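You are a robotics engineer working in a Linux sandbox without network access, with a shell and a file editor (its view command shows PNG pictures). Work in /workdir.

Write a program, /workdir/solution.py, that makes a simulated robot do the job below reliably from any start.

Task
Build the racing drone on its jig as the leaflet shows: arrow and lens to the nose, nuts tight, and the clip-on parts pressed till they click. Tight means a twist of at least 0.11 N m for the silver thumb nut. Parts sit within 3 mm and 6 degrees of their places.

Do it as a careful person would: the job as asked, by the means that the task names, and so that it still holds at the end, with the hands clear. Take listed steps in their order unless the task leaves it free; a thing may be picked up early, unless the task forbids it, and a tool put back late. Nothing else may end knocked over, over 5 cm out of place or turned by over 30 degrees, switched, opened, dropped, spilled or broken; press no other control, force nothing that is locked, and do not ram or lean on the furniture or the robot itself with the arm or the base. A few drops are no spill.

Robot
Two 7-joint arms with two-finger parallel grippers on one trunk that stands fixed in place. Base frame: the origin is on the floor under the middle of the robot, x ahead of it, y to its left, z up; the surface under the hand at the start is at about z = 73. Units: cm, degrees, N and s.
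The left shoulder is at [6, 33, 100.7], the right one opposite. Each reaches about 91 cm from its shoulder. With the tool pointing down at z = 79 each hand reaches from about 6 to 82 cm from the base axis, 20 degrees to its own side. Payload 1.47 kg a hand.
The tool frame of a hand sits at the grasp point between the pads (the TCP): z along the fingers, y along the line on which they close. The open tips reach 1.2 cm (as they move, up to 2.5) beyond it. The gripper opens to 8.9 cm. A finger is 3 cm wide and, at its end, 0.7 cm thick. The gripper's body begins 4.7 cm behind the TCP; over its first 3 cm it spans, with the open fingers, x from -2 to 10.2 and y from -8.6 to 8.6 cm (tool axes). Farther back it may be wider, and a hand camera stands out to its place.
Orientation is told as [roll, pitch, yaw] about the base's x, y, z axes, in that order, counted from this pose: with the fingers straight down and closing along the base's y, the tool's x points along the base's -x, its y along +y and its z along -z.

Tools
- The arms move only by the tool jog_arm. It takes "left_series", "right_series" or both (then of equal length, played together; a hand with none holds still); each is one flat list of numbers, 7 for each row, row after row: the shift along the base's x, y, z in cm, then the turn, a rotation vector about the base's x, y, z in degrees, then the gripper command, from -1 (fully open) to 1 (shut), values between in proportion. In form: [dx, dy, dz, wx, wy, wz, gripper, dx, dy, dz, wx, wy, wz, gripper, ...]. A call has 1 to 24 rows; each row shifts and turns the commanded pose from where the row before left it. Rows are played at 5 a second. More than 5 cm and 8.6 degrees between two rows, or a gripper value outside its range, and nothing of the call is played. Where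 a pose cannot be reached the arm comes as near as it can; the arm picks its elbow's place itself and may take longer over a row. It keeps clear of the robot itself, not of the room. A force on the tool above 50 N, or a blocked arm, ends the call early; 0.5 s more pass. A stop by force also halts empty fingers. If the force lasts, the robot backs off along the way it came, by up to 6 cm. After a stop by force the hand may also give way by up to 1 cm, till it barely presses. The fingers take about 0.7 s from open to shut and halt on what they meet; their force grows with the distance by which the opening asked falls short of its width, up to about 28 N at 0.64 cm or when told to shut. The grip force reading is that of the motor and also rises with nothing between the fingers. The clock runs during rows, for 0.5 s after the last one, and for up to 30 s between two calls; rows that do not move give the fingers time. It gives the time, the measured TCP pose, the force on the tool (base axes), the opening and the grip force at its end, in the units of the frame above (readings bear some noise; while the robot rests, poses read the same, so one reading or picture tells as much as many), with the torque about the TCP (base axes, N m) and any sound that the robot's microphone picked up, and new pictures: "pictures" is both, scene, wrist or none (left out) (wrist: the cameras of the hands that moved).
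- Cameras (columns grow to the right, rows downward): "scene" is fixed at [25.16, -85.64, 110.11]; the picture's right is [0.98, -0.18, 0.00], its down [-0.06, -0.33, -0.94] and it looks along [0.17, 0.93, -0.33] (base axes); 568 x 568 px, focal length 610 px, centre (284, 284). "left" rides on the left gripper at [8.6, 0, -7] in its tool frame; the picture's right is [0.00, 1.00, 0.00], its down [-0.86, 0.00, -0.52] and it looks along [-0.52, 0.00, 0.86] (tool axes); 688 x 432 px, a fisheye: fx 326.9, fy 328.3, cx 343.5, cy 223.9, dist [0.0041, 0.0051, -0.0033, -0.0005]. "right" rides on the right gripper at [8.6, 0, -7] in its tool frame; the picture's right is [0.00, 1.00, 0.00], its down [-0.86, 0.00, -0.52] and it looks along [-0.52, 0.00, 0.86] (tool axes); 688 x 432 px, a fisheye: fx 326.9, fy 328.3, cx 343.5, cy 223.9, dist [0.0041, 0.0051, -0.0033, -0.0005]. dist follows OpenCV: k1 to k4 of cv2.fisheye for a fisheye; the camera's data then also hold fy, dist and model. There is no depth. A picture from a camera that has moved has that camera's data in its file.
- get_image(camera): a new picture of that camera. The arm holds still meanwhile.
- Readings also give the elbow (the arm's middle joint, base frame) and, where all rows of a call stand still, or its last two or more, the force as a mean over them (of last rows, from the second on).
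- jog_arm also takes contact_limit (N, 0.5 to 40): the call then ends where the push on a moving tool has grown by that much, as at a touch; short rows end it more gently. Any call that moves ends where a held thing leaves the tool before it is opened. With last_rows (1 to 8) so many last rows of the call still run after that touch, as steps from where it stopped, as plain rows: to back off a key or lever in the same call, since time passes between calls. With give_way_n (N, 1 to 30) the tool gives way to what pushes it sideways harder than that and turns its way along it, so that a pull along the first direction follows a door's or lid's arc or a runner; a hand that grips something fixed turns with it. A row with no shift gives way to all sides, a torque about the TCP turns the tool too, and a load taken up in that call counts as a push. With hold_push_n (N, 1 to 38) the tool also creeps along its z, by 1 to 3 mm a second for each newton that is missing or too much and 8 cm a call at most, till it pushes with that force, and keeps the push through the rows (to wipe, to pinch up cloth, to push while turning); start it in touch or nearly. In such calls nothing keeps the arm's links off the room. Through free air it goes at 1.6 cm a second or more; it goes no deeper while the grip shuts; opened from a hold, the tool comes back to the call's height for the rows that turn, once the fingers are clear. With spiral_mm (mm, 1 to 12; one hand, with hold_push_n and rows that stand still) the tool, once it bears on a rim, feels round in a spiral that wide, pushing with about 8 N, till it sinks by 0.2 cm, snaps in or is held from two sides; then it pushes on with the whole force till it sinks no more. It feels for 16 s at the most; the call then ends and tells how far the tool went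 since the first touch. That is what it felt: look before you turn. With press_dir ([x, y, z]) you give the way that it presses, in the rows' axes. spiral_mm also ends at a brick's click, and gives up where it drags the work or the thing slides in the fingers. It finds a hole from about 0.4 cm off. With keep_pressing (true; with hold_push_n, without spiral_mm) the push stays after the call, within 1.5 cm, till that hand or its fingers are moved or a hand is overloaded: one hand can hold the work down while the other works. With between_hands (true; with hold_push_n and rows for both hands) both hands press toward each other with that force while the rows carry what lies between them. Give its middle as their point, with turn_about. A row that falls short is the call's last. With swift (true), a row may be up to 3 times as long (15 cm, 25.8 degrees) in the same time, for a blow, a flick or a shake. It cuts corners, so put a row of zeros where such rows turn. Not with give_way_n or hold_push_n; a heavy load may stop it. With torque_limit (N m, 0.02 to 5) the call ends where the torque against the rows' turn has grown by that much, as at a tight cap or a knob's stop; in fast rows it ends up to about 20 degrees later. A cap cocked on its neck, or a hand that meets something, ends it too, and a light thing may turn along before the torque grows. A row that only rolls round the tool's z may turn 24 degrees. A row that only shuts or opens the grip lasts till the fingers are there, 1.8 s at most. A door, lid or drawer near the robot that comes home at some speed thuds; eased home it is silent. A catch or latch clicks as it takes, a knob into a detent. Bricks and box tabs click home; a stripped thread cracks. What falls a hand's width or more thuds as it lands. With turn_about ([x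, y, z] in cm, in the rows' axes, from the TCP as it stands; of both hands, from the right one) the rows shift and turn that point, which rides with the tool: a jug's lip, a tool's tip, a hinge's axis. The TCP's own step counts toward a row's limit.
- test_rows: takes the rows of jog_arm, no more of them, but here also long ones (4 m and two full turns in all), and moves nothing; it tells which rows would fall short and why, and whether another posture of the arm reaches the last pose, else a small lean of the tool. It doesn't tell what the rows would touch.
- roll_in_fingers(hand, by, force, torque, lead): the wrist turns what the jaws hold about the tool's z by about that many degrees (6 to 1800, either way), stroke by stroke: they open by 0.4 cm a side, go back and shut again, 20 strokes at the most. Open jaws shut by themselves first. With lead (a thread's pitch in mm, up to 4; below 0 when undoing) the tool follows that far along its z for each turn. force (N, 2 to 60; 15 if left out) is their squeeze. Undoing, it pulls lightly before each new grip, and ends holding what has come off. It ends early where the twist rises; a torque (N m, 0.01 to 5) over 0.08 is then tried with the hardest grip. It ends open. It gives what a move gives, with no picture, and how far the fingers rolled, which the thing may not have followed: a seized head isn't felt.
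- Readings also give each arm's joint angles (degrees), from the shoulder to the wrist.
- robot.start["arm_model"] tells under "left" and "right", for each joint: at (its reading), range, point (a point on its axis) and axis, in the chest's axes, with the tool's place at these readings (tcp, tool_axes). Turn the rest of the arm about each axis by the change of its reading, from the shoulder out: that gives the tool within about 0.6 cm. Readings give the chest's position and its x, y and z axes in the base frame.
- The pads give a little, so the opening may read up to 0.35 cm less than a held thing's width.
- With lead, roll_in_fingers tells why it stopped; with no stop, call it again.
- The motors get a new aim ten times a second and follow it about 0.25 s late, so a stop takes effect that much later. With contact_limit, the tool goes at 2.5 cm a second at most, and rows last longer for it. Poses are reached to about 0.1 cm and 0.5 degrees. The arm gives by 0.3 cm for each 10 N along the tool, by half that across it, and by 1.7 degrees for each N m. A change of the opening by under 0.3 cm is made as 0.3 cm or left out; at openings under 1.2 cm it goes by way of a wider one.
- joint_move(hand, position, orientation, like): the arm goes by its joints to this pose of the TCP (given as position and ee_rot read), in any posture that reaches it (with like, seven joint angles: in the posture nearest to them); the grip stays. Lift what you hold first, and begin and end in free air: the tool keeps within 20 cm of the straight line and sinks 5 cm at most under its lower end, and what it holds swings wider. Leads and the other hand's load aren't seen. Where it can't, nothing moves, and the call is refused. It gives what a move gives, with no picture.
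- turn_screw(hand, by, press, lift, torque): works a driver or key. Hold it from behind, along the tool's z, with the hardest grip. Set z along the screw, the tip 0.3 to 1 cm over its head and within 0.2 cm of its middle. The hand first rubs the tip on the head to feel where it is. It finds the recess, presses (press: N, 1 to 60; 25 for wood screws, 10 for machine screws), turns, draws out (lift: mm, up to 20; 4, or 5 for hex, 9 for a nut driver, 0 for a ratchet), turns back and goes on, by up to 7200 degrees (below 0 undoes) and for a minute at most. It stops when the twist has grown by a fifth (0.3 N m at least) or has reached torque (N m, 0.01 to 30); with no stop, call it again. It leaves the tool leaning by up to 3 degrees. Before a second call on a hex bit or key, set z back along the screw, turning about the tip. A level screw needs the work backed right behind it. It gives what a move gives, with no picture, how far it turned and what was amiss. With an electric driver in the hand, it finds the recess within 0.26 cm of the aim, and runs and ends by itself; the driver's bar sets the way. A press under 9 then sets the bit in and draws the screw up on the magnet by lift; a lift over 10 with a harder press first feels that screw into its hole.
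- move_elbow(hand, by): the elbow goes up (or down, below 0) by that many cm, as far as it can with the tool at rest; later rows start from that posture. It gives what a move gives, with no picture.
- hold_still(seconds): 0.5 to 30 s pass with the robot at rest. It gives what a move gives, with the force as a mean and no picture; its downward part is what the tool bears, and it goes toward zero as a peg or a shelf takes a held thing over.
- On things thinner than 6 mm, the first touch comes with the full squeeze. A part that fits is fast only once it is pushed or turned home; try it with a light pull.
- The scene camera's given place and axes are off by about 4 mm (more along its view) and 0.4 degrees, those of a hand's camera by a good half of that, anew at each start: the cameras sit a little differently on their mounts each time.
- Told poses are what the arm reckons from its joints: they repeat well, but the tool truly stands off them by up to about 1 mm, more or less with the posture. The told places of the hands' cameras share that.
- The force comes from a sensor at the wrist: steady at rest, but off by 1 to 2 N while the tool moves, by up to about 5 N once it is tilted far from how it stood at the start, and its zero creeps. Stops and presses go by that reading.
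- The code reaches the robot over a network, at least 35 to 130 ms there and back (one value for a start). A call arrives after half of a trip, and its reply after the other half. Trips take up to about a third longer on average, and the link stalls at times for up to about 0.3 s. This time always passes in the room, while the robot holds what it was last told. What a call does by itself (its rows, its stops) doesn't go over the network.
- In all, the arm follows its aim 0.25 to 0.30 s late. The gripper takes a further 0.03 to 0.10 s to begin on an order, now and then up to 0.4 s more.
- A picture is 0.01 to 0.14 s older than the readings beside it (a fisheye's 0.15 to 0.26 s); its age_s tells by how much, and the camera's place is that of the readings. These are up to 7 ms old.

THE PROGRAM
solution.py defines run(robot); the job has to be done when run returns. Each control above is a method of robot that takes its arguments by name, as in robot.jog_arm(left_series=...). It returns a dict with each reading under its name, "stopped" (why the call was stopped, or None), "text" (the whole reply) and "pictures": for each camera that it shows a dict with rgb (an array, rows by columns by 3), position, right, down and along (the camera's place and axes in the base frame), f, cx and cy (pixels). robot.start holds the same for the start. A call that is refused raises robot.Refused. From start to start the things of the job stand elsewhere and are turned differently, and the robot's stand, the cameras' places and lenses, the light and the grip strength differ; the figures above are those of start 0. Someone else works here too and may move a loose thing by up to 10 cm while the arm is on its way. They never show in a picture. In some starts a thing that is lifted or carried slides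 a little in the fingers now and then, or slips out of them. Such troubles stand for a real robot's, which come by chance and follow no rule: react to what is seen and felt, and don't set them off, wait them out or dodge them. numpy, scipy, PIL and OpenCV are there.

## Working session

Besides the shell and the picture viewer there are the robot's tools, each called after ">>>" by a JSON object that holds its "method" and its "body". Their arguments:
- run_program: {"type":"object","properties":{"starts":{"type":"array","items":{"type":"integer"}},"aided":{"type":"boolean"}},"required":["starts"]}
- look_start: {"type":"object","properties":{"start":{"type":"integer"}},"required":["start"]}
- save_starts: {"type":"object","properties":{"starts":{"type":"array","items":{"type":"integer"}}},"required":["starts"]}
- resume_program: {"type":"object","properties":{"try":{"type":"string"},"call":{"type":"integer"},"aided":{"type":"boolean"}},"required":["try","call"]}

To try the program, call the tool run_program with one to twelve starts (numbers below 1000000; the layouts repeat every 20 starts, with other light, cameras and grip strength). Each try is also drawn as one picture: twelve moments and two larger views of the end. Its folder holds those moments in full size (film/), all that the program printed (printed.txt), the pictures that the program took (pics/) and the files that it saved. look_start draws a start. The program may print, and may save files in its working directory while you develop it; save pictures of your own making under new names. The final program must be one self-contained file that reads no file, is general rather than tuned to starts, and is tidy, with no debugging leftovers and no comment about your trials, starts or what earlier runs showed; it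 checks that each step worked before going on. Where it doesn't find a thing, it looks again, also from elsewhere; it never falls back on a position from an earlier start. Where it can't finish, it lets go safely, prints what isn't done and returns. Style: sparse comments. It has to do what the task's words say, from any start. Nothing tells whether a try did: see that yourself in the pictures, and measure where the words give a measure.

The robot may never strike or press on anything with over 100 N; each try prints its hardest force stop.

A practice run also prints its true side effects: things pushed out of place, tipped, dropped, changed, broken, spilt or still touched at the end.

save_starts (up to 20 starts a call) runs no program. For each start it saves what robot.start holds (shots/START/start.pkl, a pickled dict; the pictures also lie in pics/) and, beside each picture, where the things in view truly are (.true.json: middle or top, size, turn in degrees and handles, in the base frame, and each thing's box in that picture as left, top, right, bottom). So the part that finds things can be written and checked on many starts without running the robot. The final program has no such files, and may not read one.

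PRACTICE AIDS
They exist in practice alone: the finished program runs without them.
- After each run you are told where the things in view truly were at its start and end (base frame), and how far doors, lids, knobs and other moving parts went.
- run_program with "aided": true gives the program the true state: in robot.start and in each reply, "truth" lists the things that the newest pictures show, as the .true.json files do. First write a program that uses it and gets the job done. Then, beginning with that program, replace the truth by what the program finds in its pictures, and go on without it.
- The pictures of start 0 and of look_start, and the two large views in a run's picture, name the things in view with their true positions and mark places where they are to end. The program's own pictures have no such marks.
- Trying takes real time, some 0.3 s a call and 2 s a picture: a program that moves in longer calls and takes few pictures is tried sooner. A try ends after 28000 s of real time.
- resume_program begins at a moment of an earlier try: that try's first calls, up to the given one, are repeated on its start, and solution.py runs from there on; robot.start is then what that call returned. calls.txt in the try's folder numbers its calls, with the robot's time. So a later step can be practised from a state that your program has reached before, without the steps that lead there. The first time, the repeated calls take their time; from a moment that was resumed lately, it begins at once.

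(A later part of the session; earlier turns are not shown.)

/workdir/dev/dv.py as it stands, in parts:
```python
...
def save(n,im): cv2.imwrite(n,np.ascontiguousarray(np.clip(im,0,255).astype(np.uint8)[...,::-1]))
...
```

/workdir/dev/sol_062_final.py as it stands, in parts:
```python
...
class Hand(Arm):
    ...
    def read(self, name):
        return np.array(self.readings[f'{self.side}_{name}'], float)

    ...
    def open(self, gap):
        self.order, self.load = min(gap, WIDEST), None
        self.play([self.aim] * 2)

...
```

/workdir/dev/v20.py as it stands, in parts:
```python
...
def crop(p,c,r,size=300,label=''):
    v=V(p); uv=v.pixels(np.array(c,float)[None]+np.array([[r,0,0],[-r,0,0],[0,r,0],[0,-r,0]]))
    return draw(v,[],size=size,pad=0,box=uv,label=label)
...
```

>>> {"method": "run_program", "body": {"starts": [155,156,157,158,159,160,161,162,163,164], "aided": false}}

```text
start 155: the program ran to its end; ended at 1704 s after 563 calls; force stops 0; side effects: none; picture: runs/062_start155/film.png
truly, at the start (base frame, cm): red motor arm middle [43.9, 25.2, 74.5], turned -86.0 degrees; blue motor arm middle [45.1, -4.4, 74.5], turned 72.0 degrees; red motor arm middle [58.6, 30.9, 74.5], turned -139.0 degrees; blue motor arm middle [48.0, -17.9, 74.5], turned 139.0 degrees; gold clamp plate middle [72.7, 31.0, 74.3], turned -70.0 degrees; green speed board middle [63.6, 39.7, 73.4], turned 14.0 degrees; purple flight board middle [66.3, 50.9, 73.4], turned -38.0 degrees; drone top deck middle [66.7, -11.5, 74.7], turned 78.0 degrees; orange camera pod middle [55.6, 21.9, 74.3], turned 113.0 degrees; green antenna mount middle [48.3, 15.9, 73.9], turned -157.0 degrees; silver thumb nut middle [82.8, -18.2, 73.6],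 turned 130.0 degrees; silver thumb nut middle [46.3, 4.7, 73.6], turned 104.0 degrees; silver thumb nut middle [70.4, -24.5, 73.6], turned -62.0 degrees; silver thumb nut middle [67.9, -4.2, 73.6], turned 168.0 degrees; yellow clip-in battery middle [70.9, 21.0, 74.6], turned 94.0 degrees; red quick-release propeller middle [51.2, 54.1, 73.8], turned 46.0 degrees
truly, at the end (base frame, cm): red motor arm middle [58.4, 13.0, 76.2], turned 136.0 degrees; blue motor arm middle [58.5, 3.1, 76.2], turned -135.0 degrees; red motor arm middle [68.5, 3.1, 76.2], turned -44.0 degrees; blue motor arm middle [68.4, 13.0, 76.2], turned 46.0 degrees; gold clamp plate middle [63.5, 8.0, 75.4], turned -90.0 degrees; green speed board middle [63.5, 8.0, 76.0], turned -90.0 degrees; purple flight board middle [63.5, 8.0, 76.8], turned -90.0 degrees; drone top deck middle [63.4, 8.1, 77.3], turned 90.0 degrees; orange camera pod middle [57.1, 8.0, 76.1], turned -90.0 degrees; green antenna mount middle [69.3, 8.0, 77.7], turned 90.0 degrees; silver thumb nut middle [66.2, 10.7, 79.3], turned 120.0 degrees; silver thumb nut middle [66.2, 5.3, 79.3], turned 13.0 degrees; silver thumb nut middle [60.8, 10.7, 79.3], turned -74.0 degrees; silver thumb nut middle [60.8, 5.3, 79.3], turned 127.0 degrees; yellow clip-in battery middle [63.4, 8.1, 80.3], turned 91.0 degrees; red quick-release propeller middle [71.7, -0.9, 77.9], turned -3.0 degrees
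The drone is built.

start 156: the program ran to its end; ended at 1716 s after 603 calls; force stops 0; side effects: none; picture: runs/062_start156/film.png
truly, at the start (base frame, cm): red motor arm middle [33.8, 35.1, 74.5], turned -95.0 degrees; blue motor arm middle [29.6, -13.4, 74.5], turned 55.0 degrees; red motor arm middle [37.9, 22.4, 74.5], turned -161.0 degrees; blue motor arm middle [37.6, -3.5, 74.5], turned -178.0 degrees; gold clamp plate middle [49.4, 26.9, 74.3], turned -102.0 degrees; green speed board middle [46.3, 38.4, 73.4], turned -57.0 degrees; purple flight board middle [55.2, 39.4, 73.4], turned -17.0 degrees; drone top deck middle [42.1, -12.4, 74.7], turned 50.0 degrees; orange camera pod middle [22.5, 9.5, 74.3], turned -40.0 degrees; green antenna mount middle [58.8, 17.1, 73.9], turned 42.0 degrees; silver thumb nut middle [28.9, 9.4, 73.6], turned 105.0 degrees; silver thumb nut middle [29.8, 5.4, 73.6], turned 61.0 degrees; silver thumb nut middle [58.4, 8.1, 73.6], turned 2.0 degrees; silver thumb nut middle [48.1, -20.6, 73.6], turned 115.0 degrees; yellow clip-in battery middle [54.4, -14.7, 74.6], turned -7.0 degrees; red quick-release propeller middle [32.8, 50.4, 73.8], turned 47.0 degrees
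truly, at the end (base frame, cm): red motor arm middle [38.5, 13.0, 76.2], turned 135.0 degrees; blue motor arm middle [38.5, 3.0, 76.2], turned -135.0 degrees; red motor arm middle [48.4, 3.1, 76.2], turned -45.0 degrees; blue motor arm middle [48.4, 13.1, 76.2], turned 46.0 degrees; gold clamp plate middle [43.4, 8.0, 75.4], turned -90.0 degrees; drone top deck middle [43.5, 8.0, 77.3], turned 90.0 degrees; orange camera pod middle [37.1, 8.1, 76.1], turned -90.0 degrees; green antenna mount middle [49.3, 8.0, 77.7], turned 0.0 degrees; silver thumb nut middle [46.2, 5.3, 79.3], turned 29.0 degrees; silver thumb nut middle [40.8, 5.3, 79.3], turned 29.0 degrees; silver thumb nut middle [46.2, 10.7, 79.3], turned -35.0 degrees; silver thumb nut middle [40.8, 10.7, 79.3], turned 109.0 degrees; yellow clip-in battery middle [43.5, 8.0, 80.3], turned -90.0 degrees; red quick-release propeller middle [51.0, -1.0, 77.9], turned -36.0 degrees; blue quick-release propeller middle [36.3, 0.6, 77.9], turned 85.0 degrees; red quick-release propeller middle [34.8, 16.8, 77.9], turned -156.0 degrees
the grip on the red arm is amiss
The drone is built.

start 157: the program ran to its end; ended at 1491 s after 497 calls; force stops 0; side effects: none; picture: runs/062_start157/film.png
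truly, at the start (base frame, cm): red motor arm middle [32.3, 30.8, 74.5], turned 89.0 degrees; blue motor arm middle [34.1, -15.0, 74.5], turned -39.0 degrees; red motor arm middle [41.8, 35.2, 74.5], turned 122.0 degrees; blue motor arm middle [48.2, -16.0, 74.5], turned 175.0 degrees; gold clamp plate middle [65.3, 29.5, 74.3], turned -77.0 degrees; green speed board middle [28.7, 51.8, 73.4], turned 98.0 degrees; purple flight board middle [55.1, 42.5, 73.4], turned -91.0 degrees; drone top deck middle [58.8, -8.1, 74.7], turned -90.0 degrees; orange camera pod middle [55.6, 29.5, 74.3], turned -117.0 degrees; green antenna mount middle [46.0, -21.3, 73.9], turned 165.0 degrees; silver thumb nut middle [39.6, 25.8, 73.6], turned 121.0 degrees; silver thumb nut middle [51.4, -8.5, 73.6], turned -120.0 degrees; silver thumb nut middle [35.0, 18.5, 73.6], turned -84.0 degrees; silver thumb nut middle [67.7, -0.5, 73.6], turned 66.0 degrees; yellow clip-in battery middle [65.1, 12.9, 74.6], turned -8.0 degrees; red quick-release propeller middle [40.1, 55.0, 73.8], turned -77.0 degrees
truly, at the end (base frame, cm): red motor arm middle [43.5, 18.0, 76.2], turned 135.0 degrees; blue motor arm middle [53.4, 18.0, 76.2], turned 46.0 degrees; red motor arm middle [53.4, 8.0, 76.2], turned -45.0 degrees; blue motor arm middle [43.5, 8.1, 76.2], turned -135.0 degrees; gold clamp plate middle [48.5, 13.0, 75.4], turned -90.0 degrees; green speed board middle [48.5, 13.0, 76.0], turned 90.0 degrees; drone top deck middle [48.5, 13.0, 77.3], turned -90.0 degrees; orange camera pod middle [42.2, 13.0, 76.1], turned -91.0 degrees; green antenna mount middle [54.3, 13.0, 77.7], turned 180.0 degrees; silver thumb nut middle [51.2, 10.3, 79.3], turned 63.0 degrees; silver thumb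 nut middle [51.2, 15.7, 79.3], turned -117.0 degrees; silver thumb nut middle [45.8, 10.3, 79.3], turned -122.0 degrees; silver thumb nut middle [45.8, 15.7, 79.3], turned 30.0 degrees; yellow clip-in battery middle [48.5, 13.0, 80.3], turned -90.0 degrees; red quick-release propeller middle [39.4, 21.4, 77.9], turned -125.0 degrees; blue quick-release propeller middle [56.4, 20.1, 77.9], turned -33.0 degrees
The drone is built.

start 158: the program ran to its end; ended at 1721 s after 568 calls; force stops 0; side effects: none; picture: runs/062_start158/film.png
truly, at the start (base frame, cm): red motor arm middle [39.4, 27.9, 74.5], turned 82.0 degrees; blue motor arm middle [42.5, -7.8, 74.5], turned -91.0 degrees; red motor arm middle [74.0, 22.3, 74.5], turned 115.0 degrees; blue motor arm middle [82.1, -18.9, 74.5], turned -177.0 degrees; gold clamp plate middle [61.5, 32.0, 74.3], turned -103.0 degrees; green speed board middle [74.6, 32.7, 73.4], turned 3.0 degrees; purple flight board middle [58.8, 51.6, 73.4], turned -178.0 degrees; drone top deck middle [51.6, -8.8, 74.7], turned 17.0 degrees; orange camera pod middle [39.7, 4.1, 74.3], turned -160.0 degrees; green antenna mount middle [46.2, -18.4, 73.9], turned 128.0 degrees; silver thumb nut middle [72.3, -11.6, 73.6], turned -80.0 degrees; silver thumb nut middle [63.5, -11.2, 73.6], turned 144.0 degrees; silver thumb nut middle [45.4, 19.3, 73.6], turned -35.0 degrees; silver thumb nut middle [72.3, -15.7, 73.6], turned 34.0 degrees; yellow clip-in battery middle [74.5, 2.4, 74.6], turned 106.0 degrees; red quick-release propeller middle [45.8, 53.8, 73.8], turned -46.0 degrees
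truly, at the end (base frame, cm): red motor arm middle [53.5, 18.0, 76.2], turned 135.0 degrees; blue motor arm middle [53.6, 8.0, 76.2], turned -134.0 degrees; red motor arm middle [63.4, 8.1, 76.2], turned -45.0 degrees; blue motor arm middle [63.4, 18.0, 76.2], turned 45.0 degrees; gold clamp plate middle [58.5, 13.1, 75.4], turned -90.0 degrees; green speed board middle [58.5, 13.0, 76.0], turned -90.0 degrees; purple flight board middle [58.5, 13.0, 76.8], turned -90.0 degrees; drone top deck middle [58.4, 13.0, 77.3], turned 90.0 degrees; orange camera pod middle [52.1, 13.0, 76.1], turned -90.0 degrees; green antenna mount middle [64.3, 13.0, 77.7], turned 90.0 degrees; silver thumb nut middle [61.2, 15.7, 79.3], turned -84.0 degrees; silver thumb nut middle [61.2, 10.3, 79.3], turned 135.0 degrees; silver thumb nut middle [55.8, 10.3, 79.3], turned -68.0 degrees; silver thumb nut middle [55.8, 15.7, 79.3], turned 31.0 degrees; yellow clip-in battery middle [58.4, 13.0, 80.3], turned 89.0 degrees; red quick-release propeller middle [49.3, 20.7, 77.9], turned -94.0 degrees
the fingers met something
The drone is built.

start 159: the program ran to its end; ended at 2051 s after 773 calls; force stops 0; side effects: none; picture: runs/062_start159/film.png
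truly, at the start (base frame, cm): red motor arm middle [29.4, 31.5, 74.5], turned -84.0 degrees; blue motor arm middle [33.3, -15.6, 74.5], turned -97.0 degrees; red motor arm middle [47.1, 28.3, 74.5], turned 116.0 degrees; blue motor arm middle [44.5, -24.0, 74.5], turned -93.0 degrees; gold clamp plate middle [58.9, 28.1, 74.3], turned -112.0 degrees; green speed board middle [37.4, 27.4, 73.4], turned 161.0 degrees; purple flight board middle [53.4, 18.4, 73.4], turned 1.0 degrees; drone top deck middle [56.0, -23.1, 74.7], turned 158.0 degrees; orange camera pod middle [31.9, 19.9, 74.3], turned -124.0 degrees; green antenna mount middle [44.3, 14.1, 74.0], turned 163.0 degrees; silver thumb nut middle [64.5, 13.1, 73.6], turned 31.0 degrees; silver thumb nut middle [31.4, 11.7, 73.6], turned -170.0 degrees; silver thumb nut middle [67.8, -6.0, 73.6], turned -5.0 degrees; silver thumb nut middle [63.5, -19.1, 73.6], turned 98.0 degrees; yellow clip-in battery middle [63.5, 5.2, 74.6], turned 61.0 degrees; red quick-release propeller middle [40.4, 48.2, 73.8], turned -79.0 degrees
truly, at the end (base frame, cm): red motor arm middle [53.5, -1.9, 76.2], turned -44.0 degrees; blue motor arm middle [43.6, -2.0, 76.2], turned -134.0 degrees; red motor arm middle [43.5, 8.0, 76.2], turned 135.0 degrees; blue motor arm middle [53.4, 8.1, 76.2], turned 45.0 degrees; gold clamp plate middle [48.5, 3.0, 75.4], turned 180.0 degrees; green speed board middle [48.5, 3.0, 76.0], turned 90.0 degrees; purple flight board middle [48.5, 3.0, 76.8], turned -90.0 degrees; drone top deck middle [48.5, 3.0, 77.3], turned 90.0 degrees; orange camera pod middle [42.2, 3.1, 76.1], turned -90.0 degrees; green antenna mount middle [54.3, 3.0, 77.7], turned 91.0 degrees; silver thumb nut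 middle [45.8, 0.3, 79.3], turned -28.0 degrees; silver thumb nut middle [51.2, 0.3, 79.3], turned 123.0 degrees; silver thumb nut middle [51.2, 5.7, 79.3], turned -10.0 degrees; silver thumb nut middle [45.8, 5.7, 79.3], turned 91.0 degrees; yellow clip-in battery middle [48.5, 3.0, 80.3], turned 90.0 degrees; red quick-release propeller middle [39.5, 11.4, 77.9], turned -125.0 degrees
the blue arm slipped out of the fingers
the blue arm slipped out of the fingers
the grip on the deck is amiss
the nut has slid in the fingers
The drone is built.

start 160: the program ran to its end; ended at 1558 s after 525 calls; force stops 0; side effects: none; picture: runs/062_start160/film.png
truly, at the start (base frame, cm): red motor arm middle [34.0, 32.0, 74.5], turned -77.0 degrees; blue motor arm middle [38.4, -20.7, 74.5], turned 179.0 degrees; red motor arm middle [75.0, 40.7, 74.5], turned -65.0 degrees; blue motor arm middle [40.9, 0.9, 74.5], turned -178.0 degrees; gold clamp plate middle [57.9, 29.1, 74.3], turned -107.0 degrees; green speed board middle [66.2, 39.9, 73.4], turned 169.0 degrees; purple flight board middle [47.5, 30.3, 73.4], turned -33.0 degrees; drone top deck middle [44.7, -13.0, 74.7], turned -179.0 degrees; orange camera pod middle [32.7, 14.6, 74.3], turned 37.0 degrees; green antenna mount middle [32.0, 20.6, 73.9], turned -174.0 degrees; silver thumb nut middle [33.7, 9.7, 73.6], turned -15.0 degrees; silver thumb nut middle [51.8, -0.3, 73.6], turned 22.0 degrees; silver thumb nut middle [52.5, -12.0, 73.6], turned 124.0 degrees; silver thumb nut middle [64.9, -5.7, 73.6], turned 76.0 degrees; yellow clip-in battery middle [63.0, 14.2, 74.6], turned -165.0 degrees; red quick-release propeller middle [44.3, 45.9, 73.8], turned -14.0 degrees
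truly, at the end (base frame, cm): red motor arm middle [53.4, 8.1, 76.2], turned -45.0 degrees; blue motor arm middle [53.4, 18.1, 76.2], turned 46.0 degrees; red motor arm middle [43.5, 18.0, 76.2], turned 135.0 degrees; blue motor arm middle [43.5, 8.1, 76.2], turned -135.0 degrees; gold clamp plate middle [48.5, 13.1, 75.4], turned -90.0 degrees; green speed board middle [48.5, 13.1, 76.0], turned 90.0 degrees; purple flight board middle [48.5, 13.1, 76.8], turned -90.0 degrees; drone top deck middle [48.4, 13.0, 77.3], turned -90.0 degrees; orange camera pod middle [42.1, 13.0, 76.1], turned -89.0 degrees; green antenna mount middle [54.3, 13.1, 77.7], turned 0.0 degrees; silver thumb nut middle [45.8, 15.8, 79.3], turned 114.0 degrees; silver thumb nut middle [51.2, 15.8, 79.3], turned 73.0 degrees; yellow clip-in battery middle [48.4, 13.0, 80.3], turned -89.0 degrees; red quick-release propeller middle [55.7, 4.3, 77.9], turned -59.0 degrees; blue quick-release propeller middle [57.3, 21.3, 77.9], turned 56.0 degrees; red quick-release propeller middle [40.9, 22.0, 77.9], turned 145.0 degrees
The drone is built.

start 161: the program ran to its end; ended at 1654 s after 552 calls; force stops 0; side effects: none; picture: runs/062_start161/film.png
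truly, at the start (base frame, cm): red motor arm middle [34.8, 28.9, 74.5], turned 99.0 degrees; blue motor arm middle [35.6, -9.8, 74.5], turned 92.0 degrees; red motor arm middle [42.1, 25.8, 74.5], turned 84.0 degrees; blue motor arm middle [43.8, -9.0, 74.5], turned -113.0 degrees; gold clamp plate middle [65.4, 32.6, 74.3], turned -87.0 degrees; green speed board middle [68.4, -3.0, 73.4], turned 52.0 degrees; purple flight board middle [37.4, 9.1, 73.4], turned 101.0 degrees; drone top deck middle [59.5, -14.5, 74.7], turned -142.0 degrees; orange camera pod middle [39.8, 1.8, 74.3], turned 127.0 degrees; green antenna mount middle [33.3, 18.5, 73.9], turned 46.0 degrees; silver thumb nut middle [71.6, -11.6, 73.6], turned 2.0 degrees; silver thumb nut middle [71.1, -16.4, 73.6], turned -46.0 degrees; silver thumb nut middle [33.1, 0.2, 73.6], turned -145.0 degrees; silver thumb nut middle [40.7, -20.3, 73.6], turned 3.0 degrees; yellow clip-in battery middle [70.4, 21.6, 74.6], turned 177.0 degrees; red quick-release propeller middle [38.6, 44.5, 73.8], turned -69.0 degrees
truly, at the end (base frame, cm): red motor arm middle [48.5, 13.0, 76.2], turned 136.0 degrees; blue motor arm middle [58.4, 13.0, 76.2], turned 46.0 degrees; red motor arm middle [58.4, 3.0, 76.2], turned -45.0 degrees; blue motor arm middle [48.5, 3.1, 76.2], turned -135.0 degrees; gold clamp plate middle [53.5, 8.0, 75.4], turned -90.0 degrees; green speed board middle [53.5, 8.0, 76.0], turned 90.0 degrees; purple flight board middle [53.5, 8.0, 76.8], turned -90.0 degrees; drone top deck middle [53.5, 8.0, 77.3], turned -90.0 degrees; orange camera pod middle [47.1, 8.1, 76.1], turned -91.0 degrees; green antenna mount middle [59.3, 8.0, 77.7], turned 89.0 degrees; silver thumb nut middle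 [56.2, 5.3, 79.3], turned -4.0 degrees; silver thumb nut middle [56.2, 10.7, 79.3], turned -76.0 degrees; silver thumb nut middle [50.8, 5.3, 79.3], turned -150.0 degrees; silver thumb nut middle [50.8, 10.7, 79.3], turned -19.0 degrees; yellow clip-in battery middle [53.5, 8.0, 80.3], turned 90.0 degrees; red quick-release propeller middle [44.4, 16.3, 77.9], turned -124.0 degrees
the blue arm slipped out of the fingers
The drone is built.

start 162: the program ran to its end; ended at 1611 s after 554 calls; force stops 0; side effects: none; picture: runs/062_start162/film.png
truly, at the start (base frame, cm): red motor arm middle [26.4, 17.0, 74.5], turned -64.0 degrees; blue motor arm middle [25.1, -20.7, 74.5], turned -79.0 degrees; red motor arm middle [28.5, 33.2, 74.5], turned 87.0 degrees; blue motor arm middle [34.3, -15.5, 74.5], turned -92.0 degrees; gold clamp plate middle [52.1, 26.6, 74.3], turned -68.0 degrees; green speed board middle [41.4, 29.9, 73.4], turned -108.0 degrees; purple flight board middle [35.3, 19.0, 73.4], turned -32.0 degrees; drone top deck middle [45.8, -14.9, 74.7], turned 89.0 degrees; orange camera pod middle [34.4, 36.6, 74.3], turned -15.0 degrees; green antenna mount middle [25.9, -4.1, 73.9], turned -138.0 degrees; silver thumb nut middle [35.2, -25.0, 73.6], turned -179.0 degrees; silver thumb nut middle [47.7, 15.4, 73.6], turned 157.0 degrees; silver thumb nut middle [25.4, -11.3, 73.6], turned 163.0 degrees; silver thumb nut middle [61.1, -7.8, 73.6], turned -17.0 degrees; yellow clip-in battery middle [60.4, 11.5, 74.6], turned 9.0 degrees; red quick-release propeller middle [35.6, 51.6, 73.8], turned 106.0 degrees
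truly, at the end (base frame, cm): red motor arm middle [48.4, -1.9, 76.2], turned -46.0 degrees; blue motor arm middle [48.4, 8.1, 76.2], turned 45.0 degrees; red motor arm middle [38.4, 8.0, 76.2], turned 135.0 degrees; blue motor arm middle [38.4, -1.9, 76.2], turned -135.0 degrees; gold clamp plate middle [43.4, 3.0, 75.4], turned -91.0 degrees; green speed board middle [43.4, 3.0, 76.0], turned -91.0 degrees; purple flight board middle [43.4, 3.0, 76.8], turned -91.0 degrees; drone top deck middle [43.5, 3.1, 77.3], turned 90.0 degrees; orange camera pod middle [37.1, 3.1, 76.1], turned -90.0 degrees; green antenna mount middle [49.3, 3.0, 77.7], turned 1.0 degrees; silver thumb nut middle [40.8, 5.7, 79.3], turned 164.0 degrees; silver thumb nut middle [40.8, 0.3, 79.3], turned 96.0 degrees; silver thumb nut middle [46.2, 5.7, 79.3], turned 161.0 degrees; silver thumb nut middle [46.2, 0.3, 79.3], turned -82.0 degrees; yellow clip-in battery middle [43.5, 3.1, 80.3], turned 90.0 degrees; red quick-release propeller middle [36.2, 10.1, 77.9], turned 25.0 degrees
the antenna is no longer where it was
the red propeller slipped out of the fingers
The drone is built.

start 163: the program ran to its end; ended at 1679 s after 578 calls; force stops 0; side effects: none; picture: runs/062_start163/film.png
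truly, at the start (base frame, cm): red motor arm middle [25.5, 0.2, 74.5], turned 89.0 degrees; blue motor arm middle [26.1, -19.0, 74.5], turned -82.0 degrees; red motor arm middle [35.0, 13.9, 74.5], turned 46.0 degrees; blue motor arm middle [34.2, -25.9, 74.5], turned -102.0 degrees; gold clamp plate middle [53.9, 19.5, 74.3], turned -91.0 degrees; green speed board middle [32.0, 26.1, 73.4], turned -60.0 degrees; purple flight board middle [66.2, 15.6, 73.4], turned -150.0 degrees; drone top deck middle [49.2, -27.2, 74.7], turned -25.0 degrees; orange camera pod middle [60.4, 3.4, 74.3], turned -82.0 degrees; green antenna mount middle [46.5, 15.2, 73.9], turned -74.0 degrees; silver thumb nut middle [57.7, -15.0, 73.6], turned 10.0 degrees; silver thumb nut middle [30.7, 2.0, 73.6], turned -157.0 degrees; silver thumb nut middle [48.9, -52.0, 73.6], turned 132.0 degrees; silver thumb nut middle [37.8, -15.3, 73.6], turned -128.0 degrees; yellow clip-in battery middle [46.9, -16.9, 74.6], turned -88.0 degrees; red quick-release propeller middle [36.5, 41.8, 73.8], turned 161.0 degrees
truly, at the end (base frame, cm): red motor arm middle [48.4, -6.9, 76.2], turned -44.0 degrees; blue motor arm middle [48.4, 3.1, 76.2], turned 46.0 degrees; red motor arm middle [38.5, 3.0, 76.2], turned 135.0 degrees; blue motor arm middle [38.5, -6.9, 76.2], turned -135.0 degrees; gold clamp plate middle [43.4, -2.0, 75.4], turned -90.0 degrees; green speed board middle [43.5, -1.9, 76.0], turned -90.0 degrees; purple flight board middle [43.5, -1.9, 76.8], turned -90.0 degrees; drone top deck middle [43.4, -1.9, 77.3], turned -90.0 degrees; orange camera pod middle [37.1, -1.9, 76.1], turned -90.0 degrees; green antenna mount middle [49.3, -1.9, 77.7], turned 90.0 degrees; silver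 thumb nut middle [46.2, 0.8, 79.3], turned 25.0 degrees; silver thumb nut middle [40.8, -4.6, 79.3], turned 166.0 degrees; silver thumb nut middle [40.8, 0.8, 79.3], turned 154.0 degrees; silver thumb nut middle [46.2, -4.6, 79.3], turned -170.0 degrees; yellow clip-in battery middle [43.4, -1.9, 80.3], turned -90.0 degrees; red quick-release propeller middle [36.4, 6.7, 77.9], turned 115.0 degrees
the red arm slipped out of the fingers
The drone is built.

start 164: the program ran to its end; ended at 1617 s after 554 calls; force stops 0; side effects: none; picture: runs/062_start164/film.png
truly, at the start (base frame, cm): red motor arm middle [33.4, 34.6, 74.5], turned 82.0 degrees; blue motor arm middle [29.7, -14.0, 74.5], turned -75.0 degrees; red motor arm middle [38.7, 33.8, 74.5], turned 90.0 degrees; blue motor arm middle [41.3, -5.7, 74.5], turned -104.0 degrees; gold clamp plate middle [56.8, 37.3, 74.3], turned -123.0 degrees; green speed board middle [50.9, 28.0, 73.4], turned 147.0 degrees; purple flight board middle [30.8, 16.6, 73.4], turned -49.0 degrees; drone top deck middle [55.4, -14.0, 74.7], turned 15.0 degrees; orange camera pod middle [30.6, 2.0, 74.3], turned -25.0 degrees; green antenna mount middle [43.7, 29.4, 73.9], turned -101.0 degrees; silver thumb nut middle [65.2, 17.7, 73.6], turned 18.0 degrees; silver thumb nut middle [54.4, -0.6, 73.6], turned -112.0 degrees; silver thumb nut middle [58.8, -4.5, 73.6], turned 140.0 degrees; silver thumb nut middle [68.1, -17.4, 73.6], turned -88.0 degrees; yellow clip-in battery middle [67.9, 26.2, 74.6], turned 173.0 degrees; red quick-release propeller middle [36.7, 50.0, 73.8], turned 19.0 degrees
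truly, at the end (base frame, cm): red motor arm middle [43.5, 18.0, 76.2], turned 135.0 degrees; blue motor arm middle [53.4, 18.0, 76.2], turned 45.0 degrees; red motor arm middle [53.5, 8.1, 76.2], turned -45.0 degrees; blue motor arm middle [43.5, 8.1, 76.2], turned -134.0 degrees; gold clamp plate middle [48.4, 13.0, 75.4], turned -180.0 degrees; drone top deck middle [48.5, 13.0, 77.3], turned 90.0 degrees; orange camera pod middle [42.1, 13.0, 76.1], turned -90.0 degrees; green antenna mount middle [54.3, 13.0, 77.7], turned 0.0 degrees; silver thumb nut middle [51.2, 10.3, 79.3], turned -20.0 degrees; silver thumb nut middle [45.8, 10.3, 79.3], turned 174.0 degrees; silver thumb nut middle [51.2, 15.7, 79.3], turned 137.0 degrees; silver thumb nut middle [45.8, 15.7, 79.3], turned -102.0 degrees; yellow clip-in battery middle [48.5, 13.0, 80.3], turned 90.0 degrees; red quick-release propeller middle [56.1, 4.1, 77.9], turned -34.0 degrees; blue quick-release propeller middle [56.8, 21.9, 77.9], turned 115.0 degrees; red quick-release propeller middle [41.0, 22.1, 77.9], turned 145.0 degrees
The drone is built.
```

```bash
cd /workdir; python - <<'E'
from PIL import Image, ImageDraw
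import glob,numpy as np
ims=[]
for s in range(155,165):
    f=sorted(glob.glob(f'runs/062_start{s}/pics/*.png'),key=lambda f:int(f.split('/')[-1].split('_')[0]))[-1]
    im=Image.open(f).convert('RGB').crop((94,20,594,420)).resize((400,320)); ImageDraw.Draw(im).text((4,4),str(s),fill=(255,0,255)); ims.append(np.array(im))
ims+= [ims[0]*0]*2
Image.fromarray(np.vstack([np.hstack(ims[i:i+4]) for i in range(0,12,4)])).save('view/a.png')
E
cmp solution.py dev/sol_062_final.py && echo same; grep -nE "open\(|note|pickle|truth|import os" solution.py | grep -v "hand.open\|def open"
```

```text
same
```

View /workdir/view/a.png

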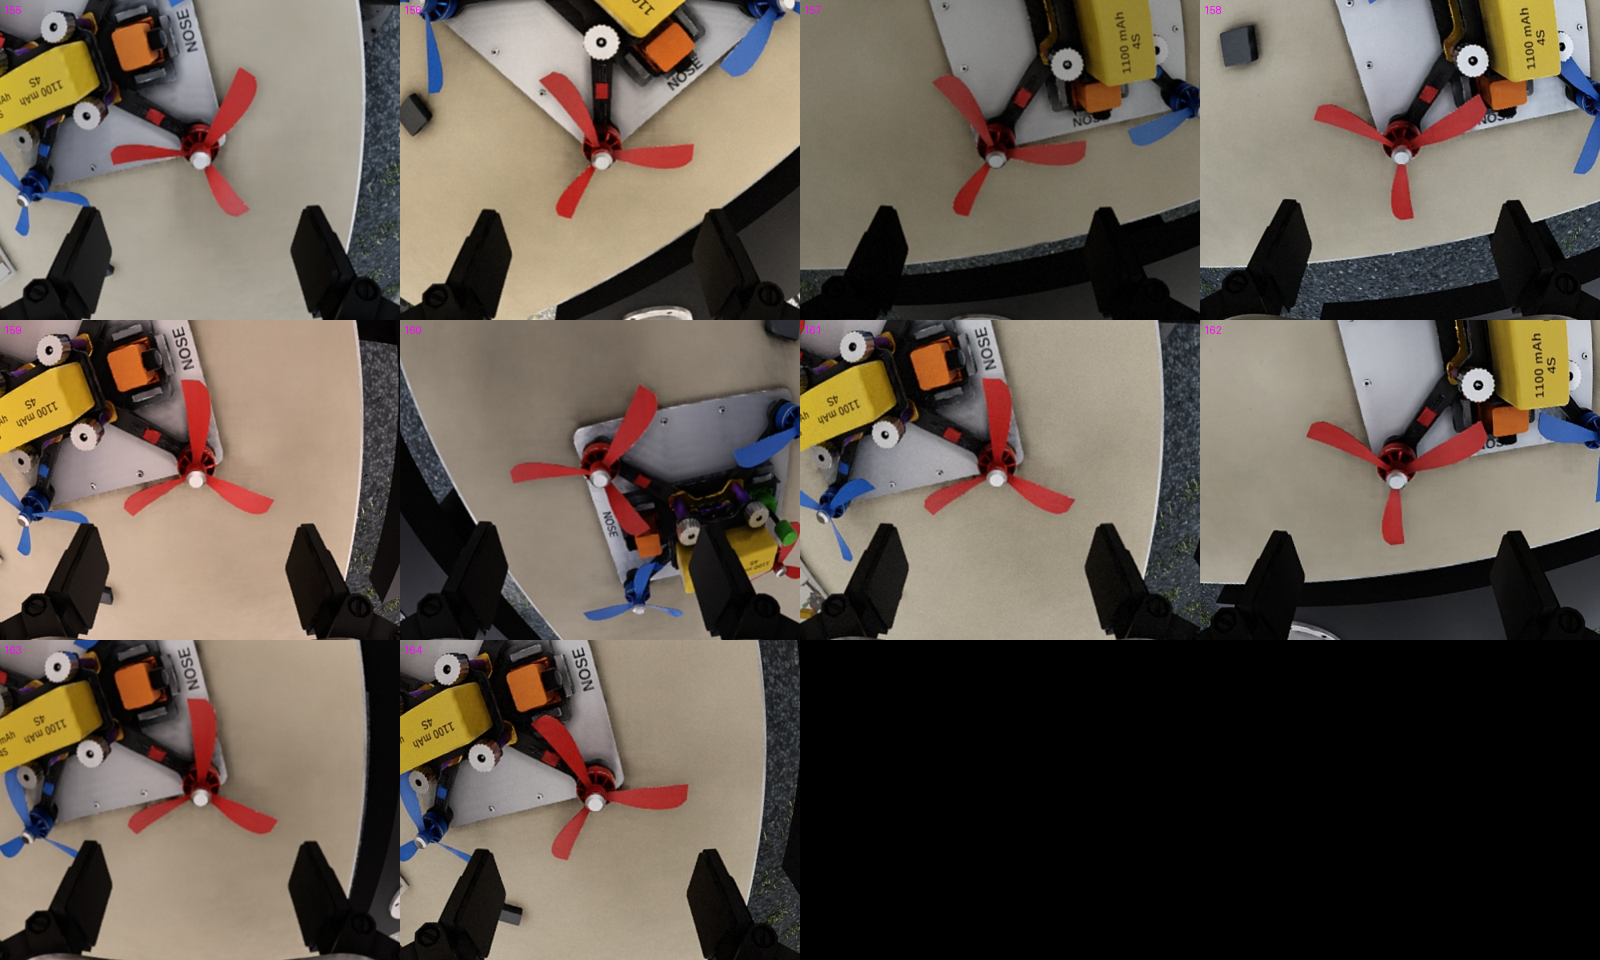

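```bash
cd /workdir && cmp solution.py dev/sol_062_final.py && echo identical && python -c "import ast;ast.parse(open('solution.py').read());print('parses')" && wc -l solution.py && grep -nE "open\(|pickle|truth|np\.load|imread|imwrite" solution.py | head
```

```text
identical
parses
2029 solution.py
1126:    def open(self, gap):
1461:        hand.open(WIDEST)
1561:            hand.open(WIDEST)
1729:            hand.open(WIDEST)
1760:            hand.open(gap)
1796:        hand.open(max(hand.gap, hand.width) + 0.6 if hand.order == 0 else hand.gap)
1798:        hand.open(WIDEST)
```

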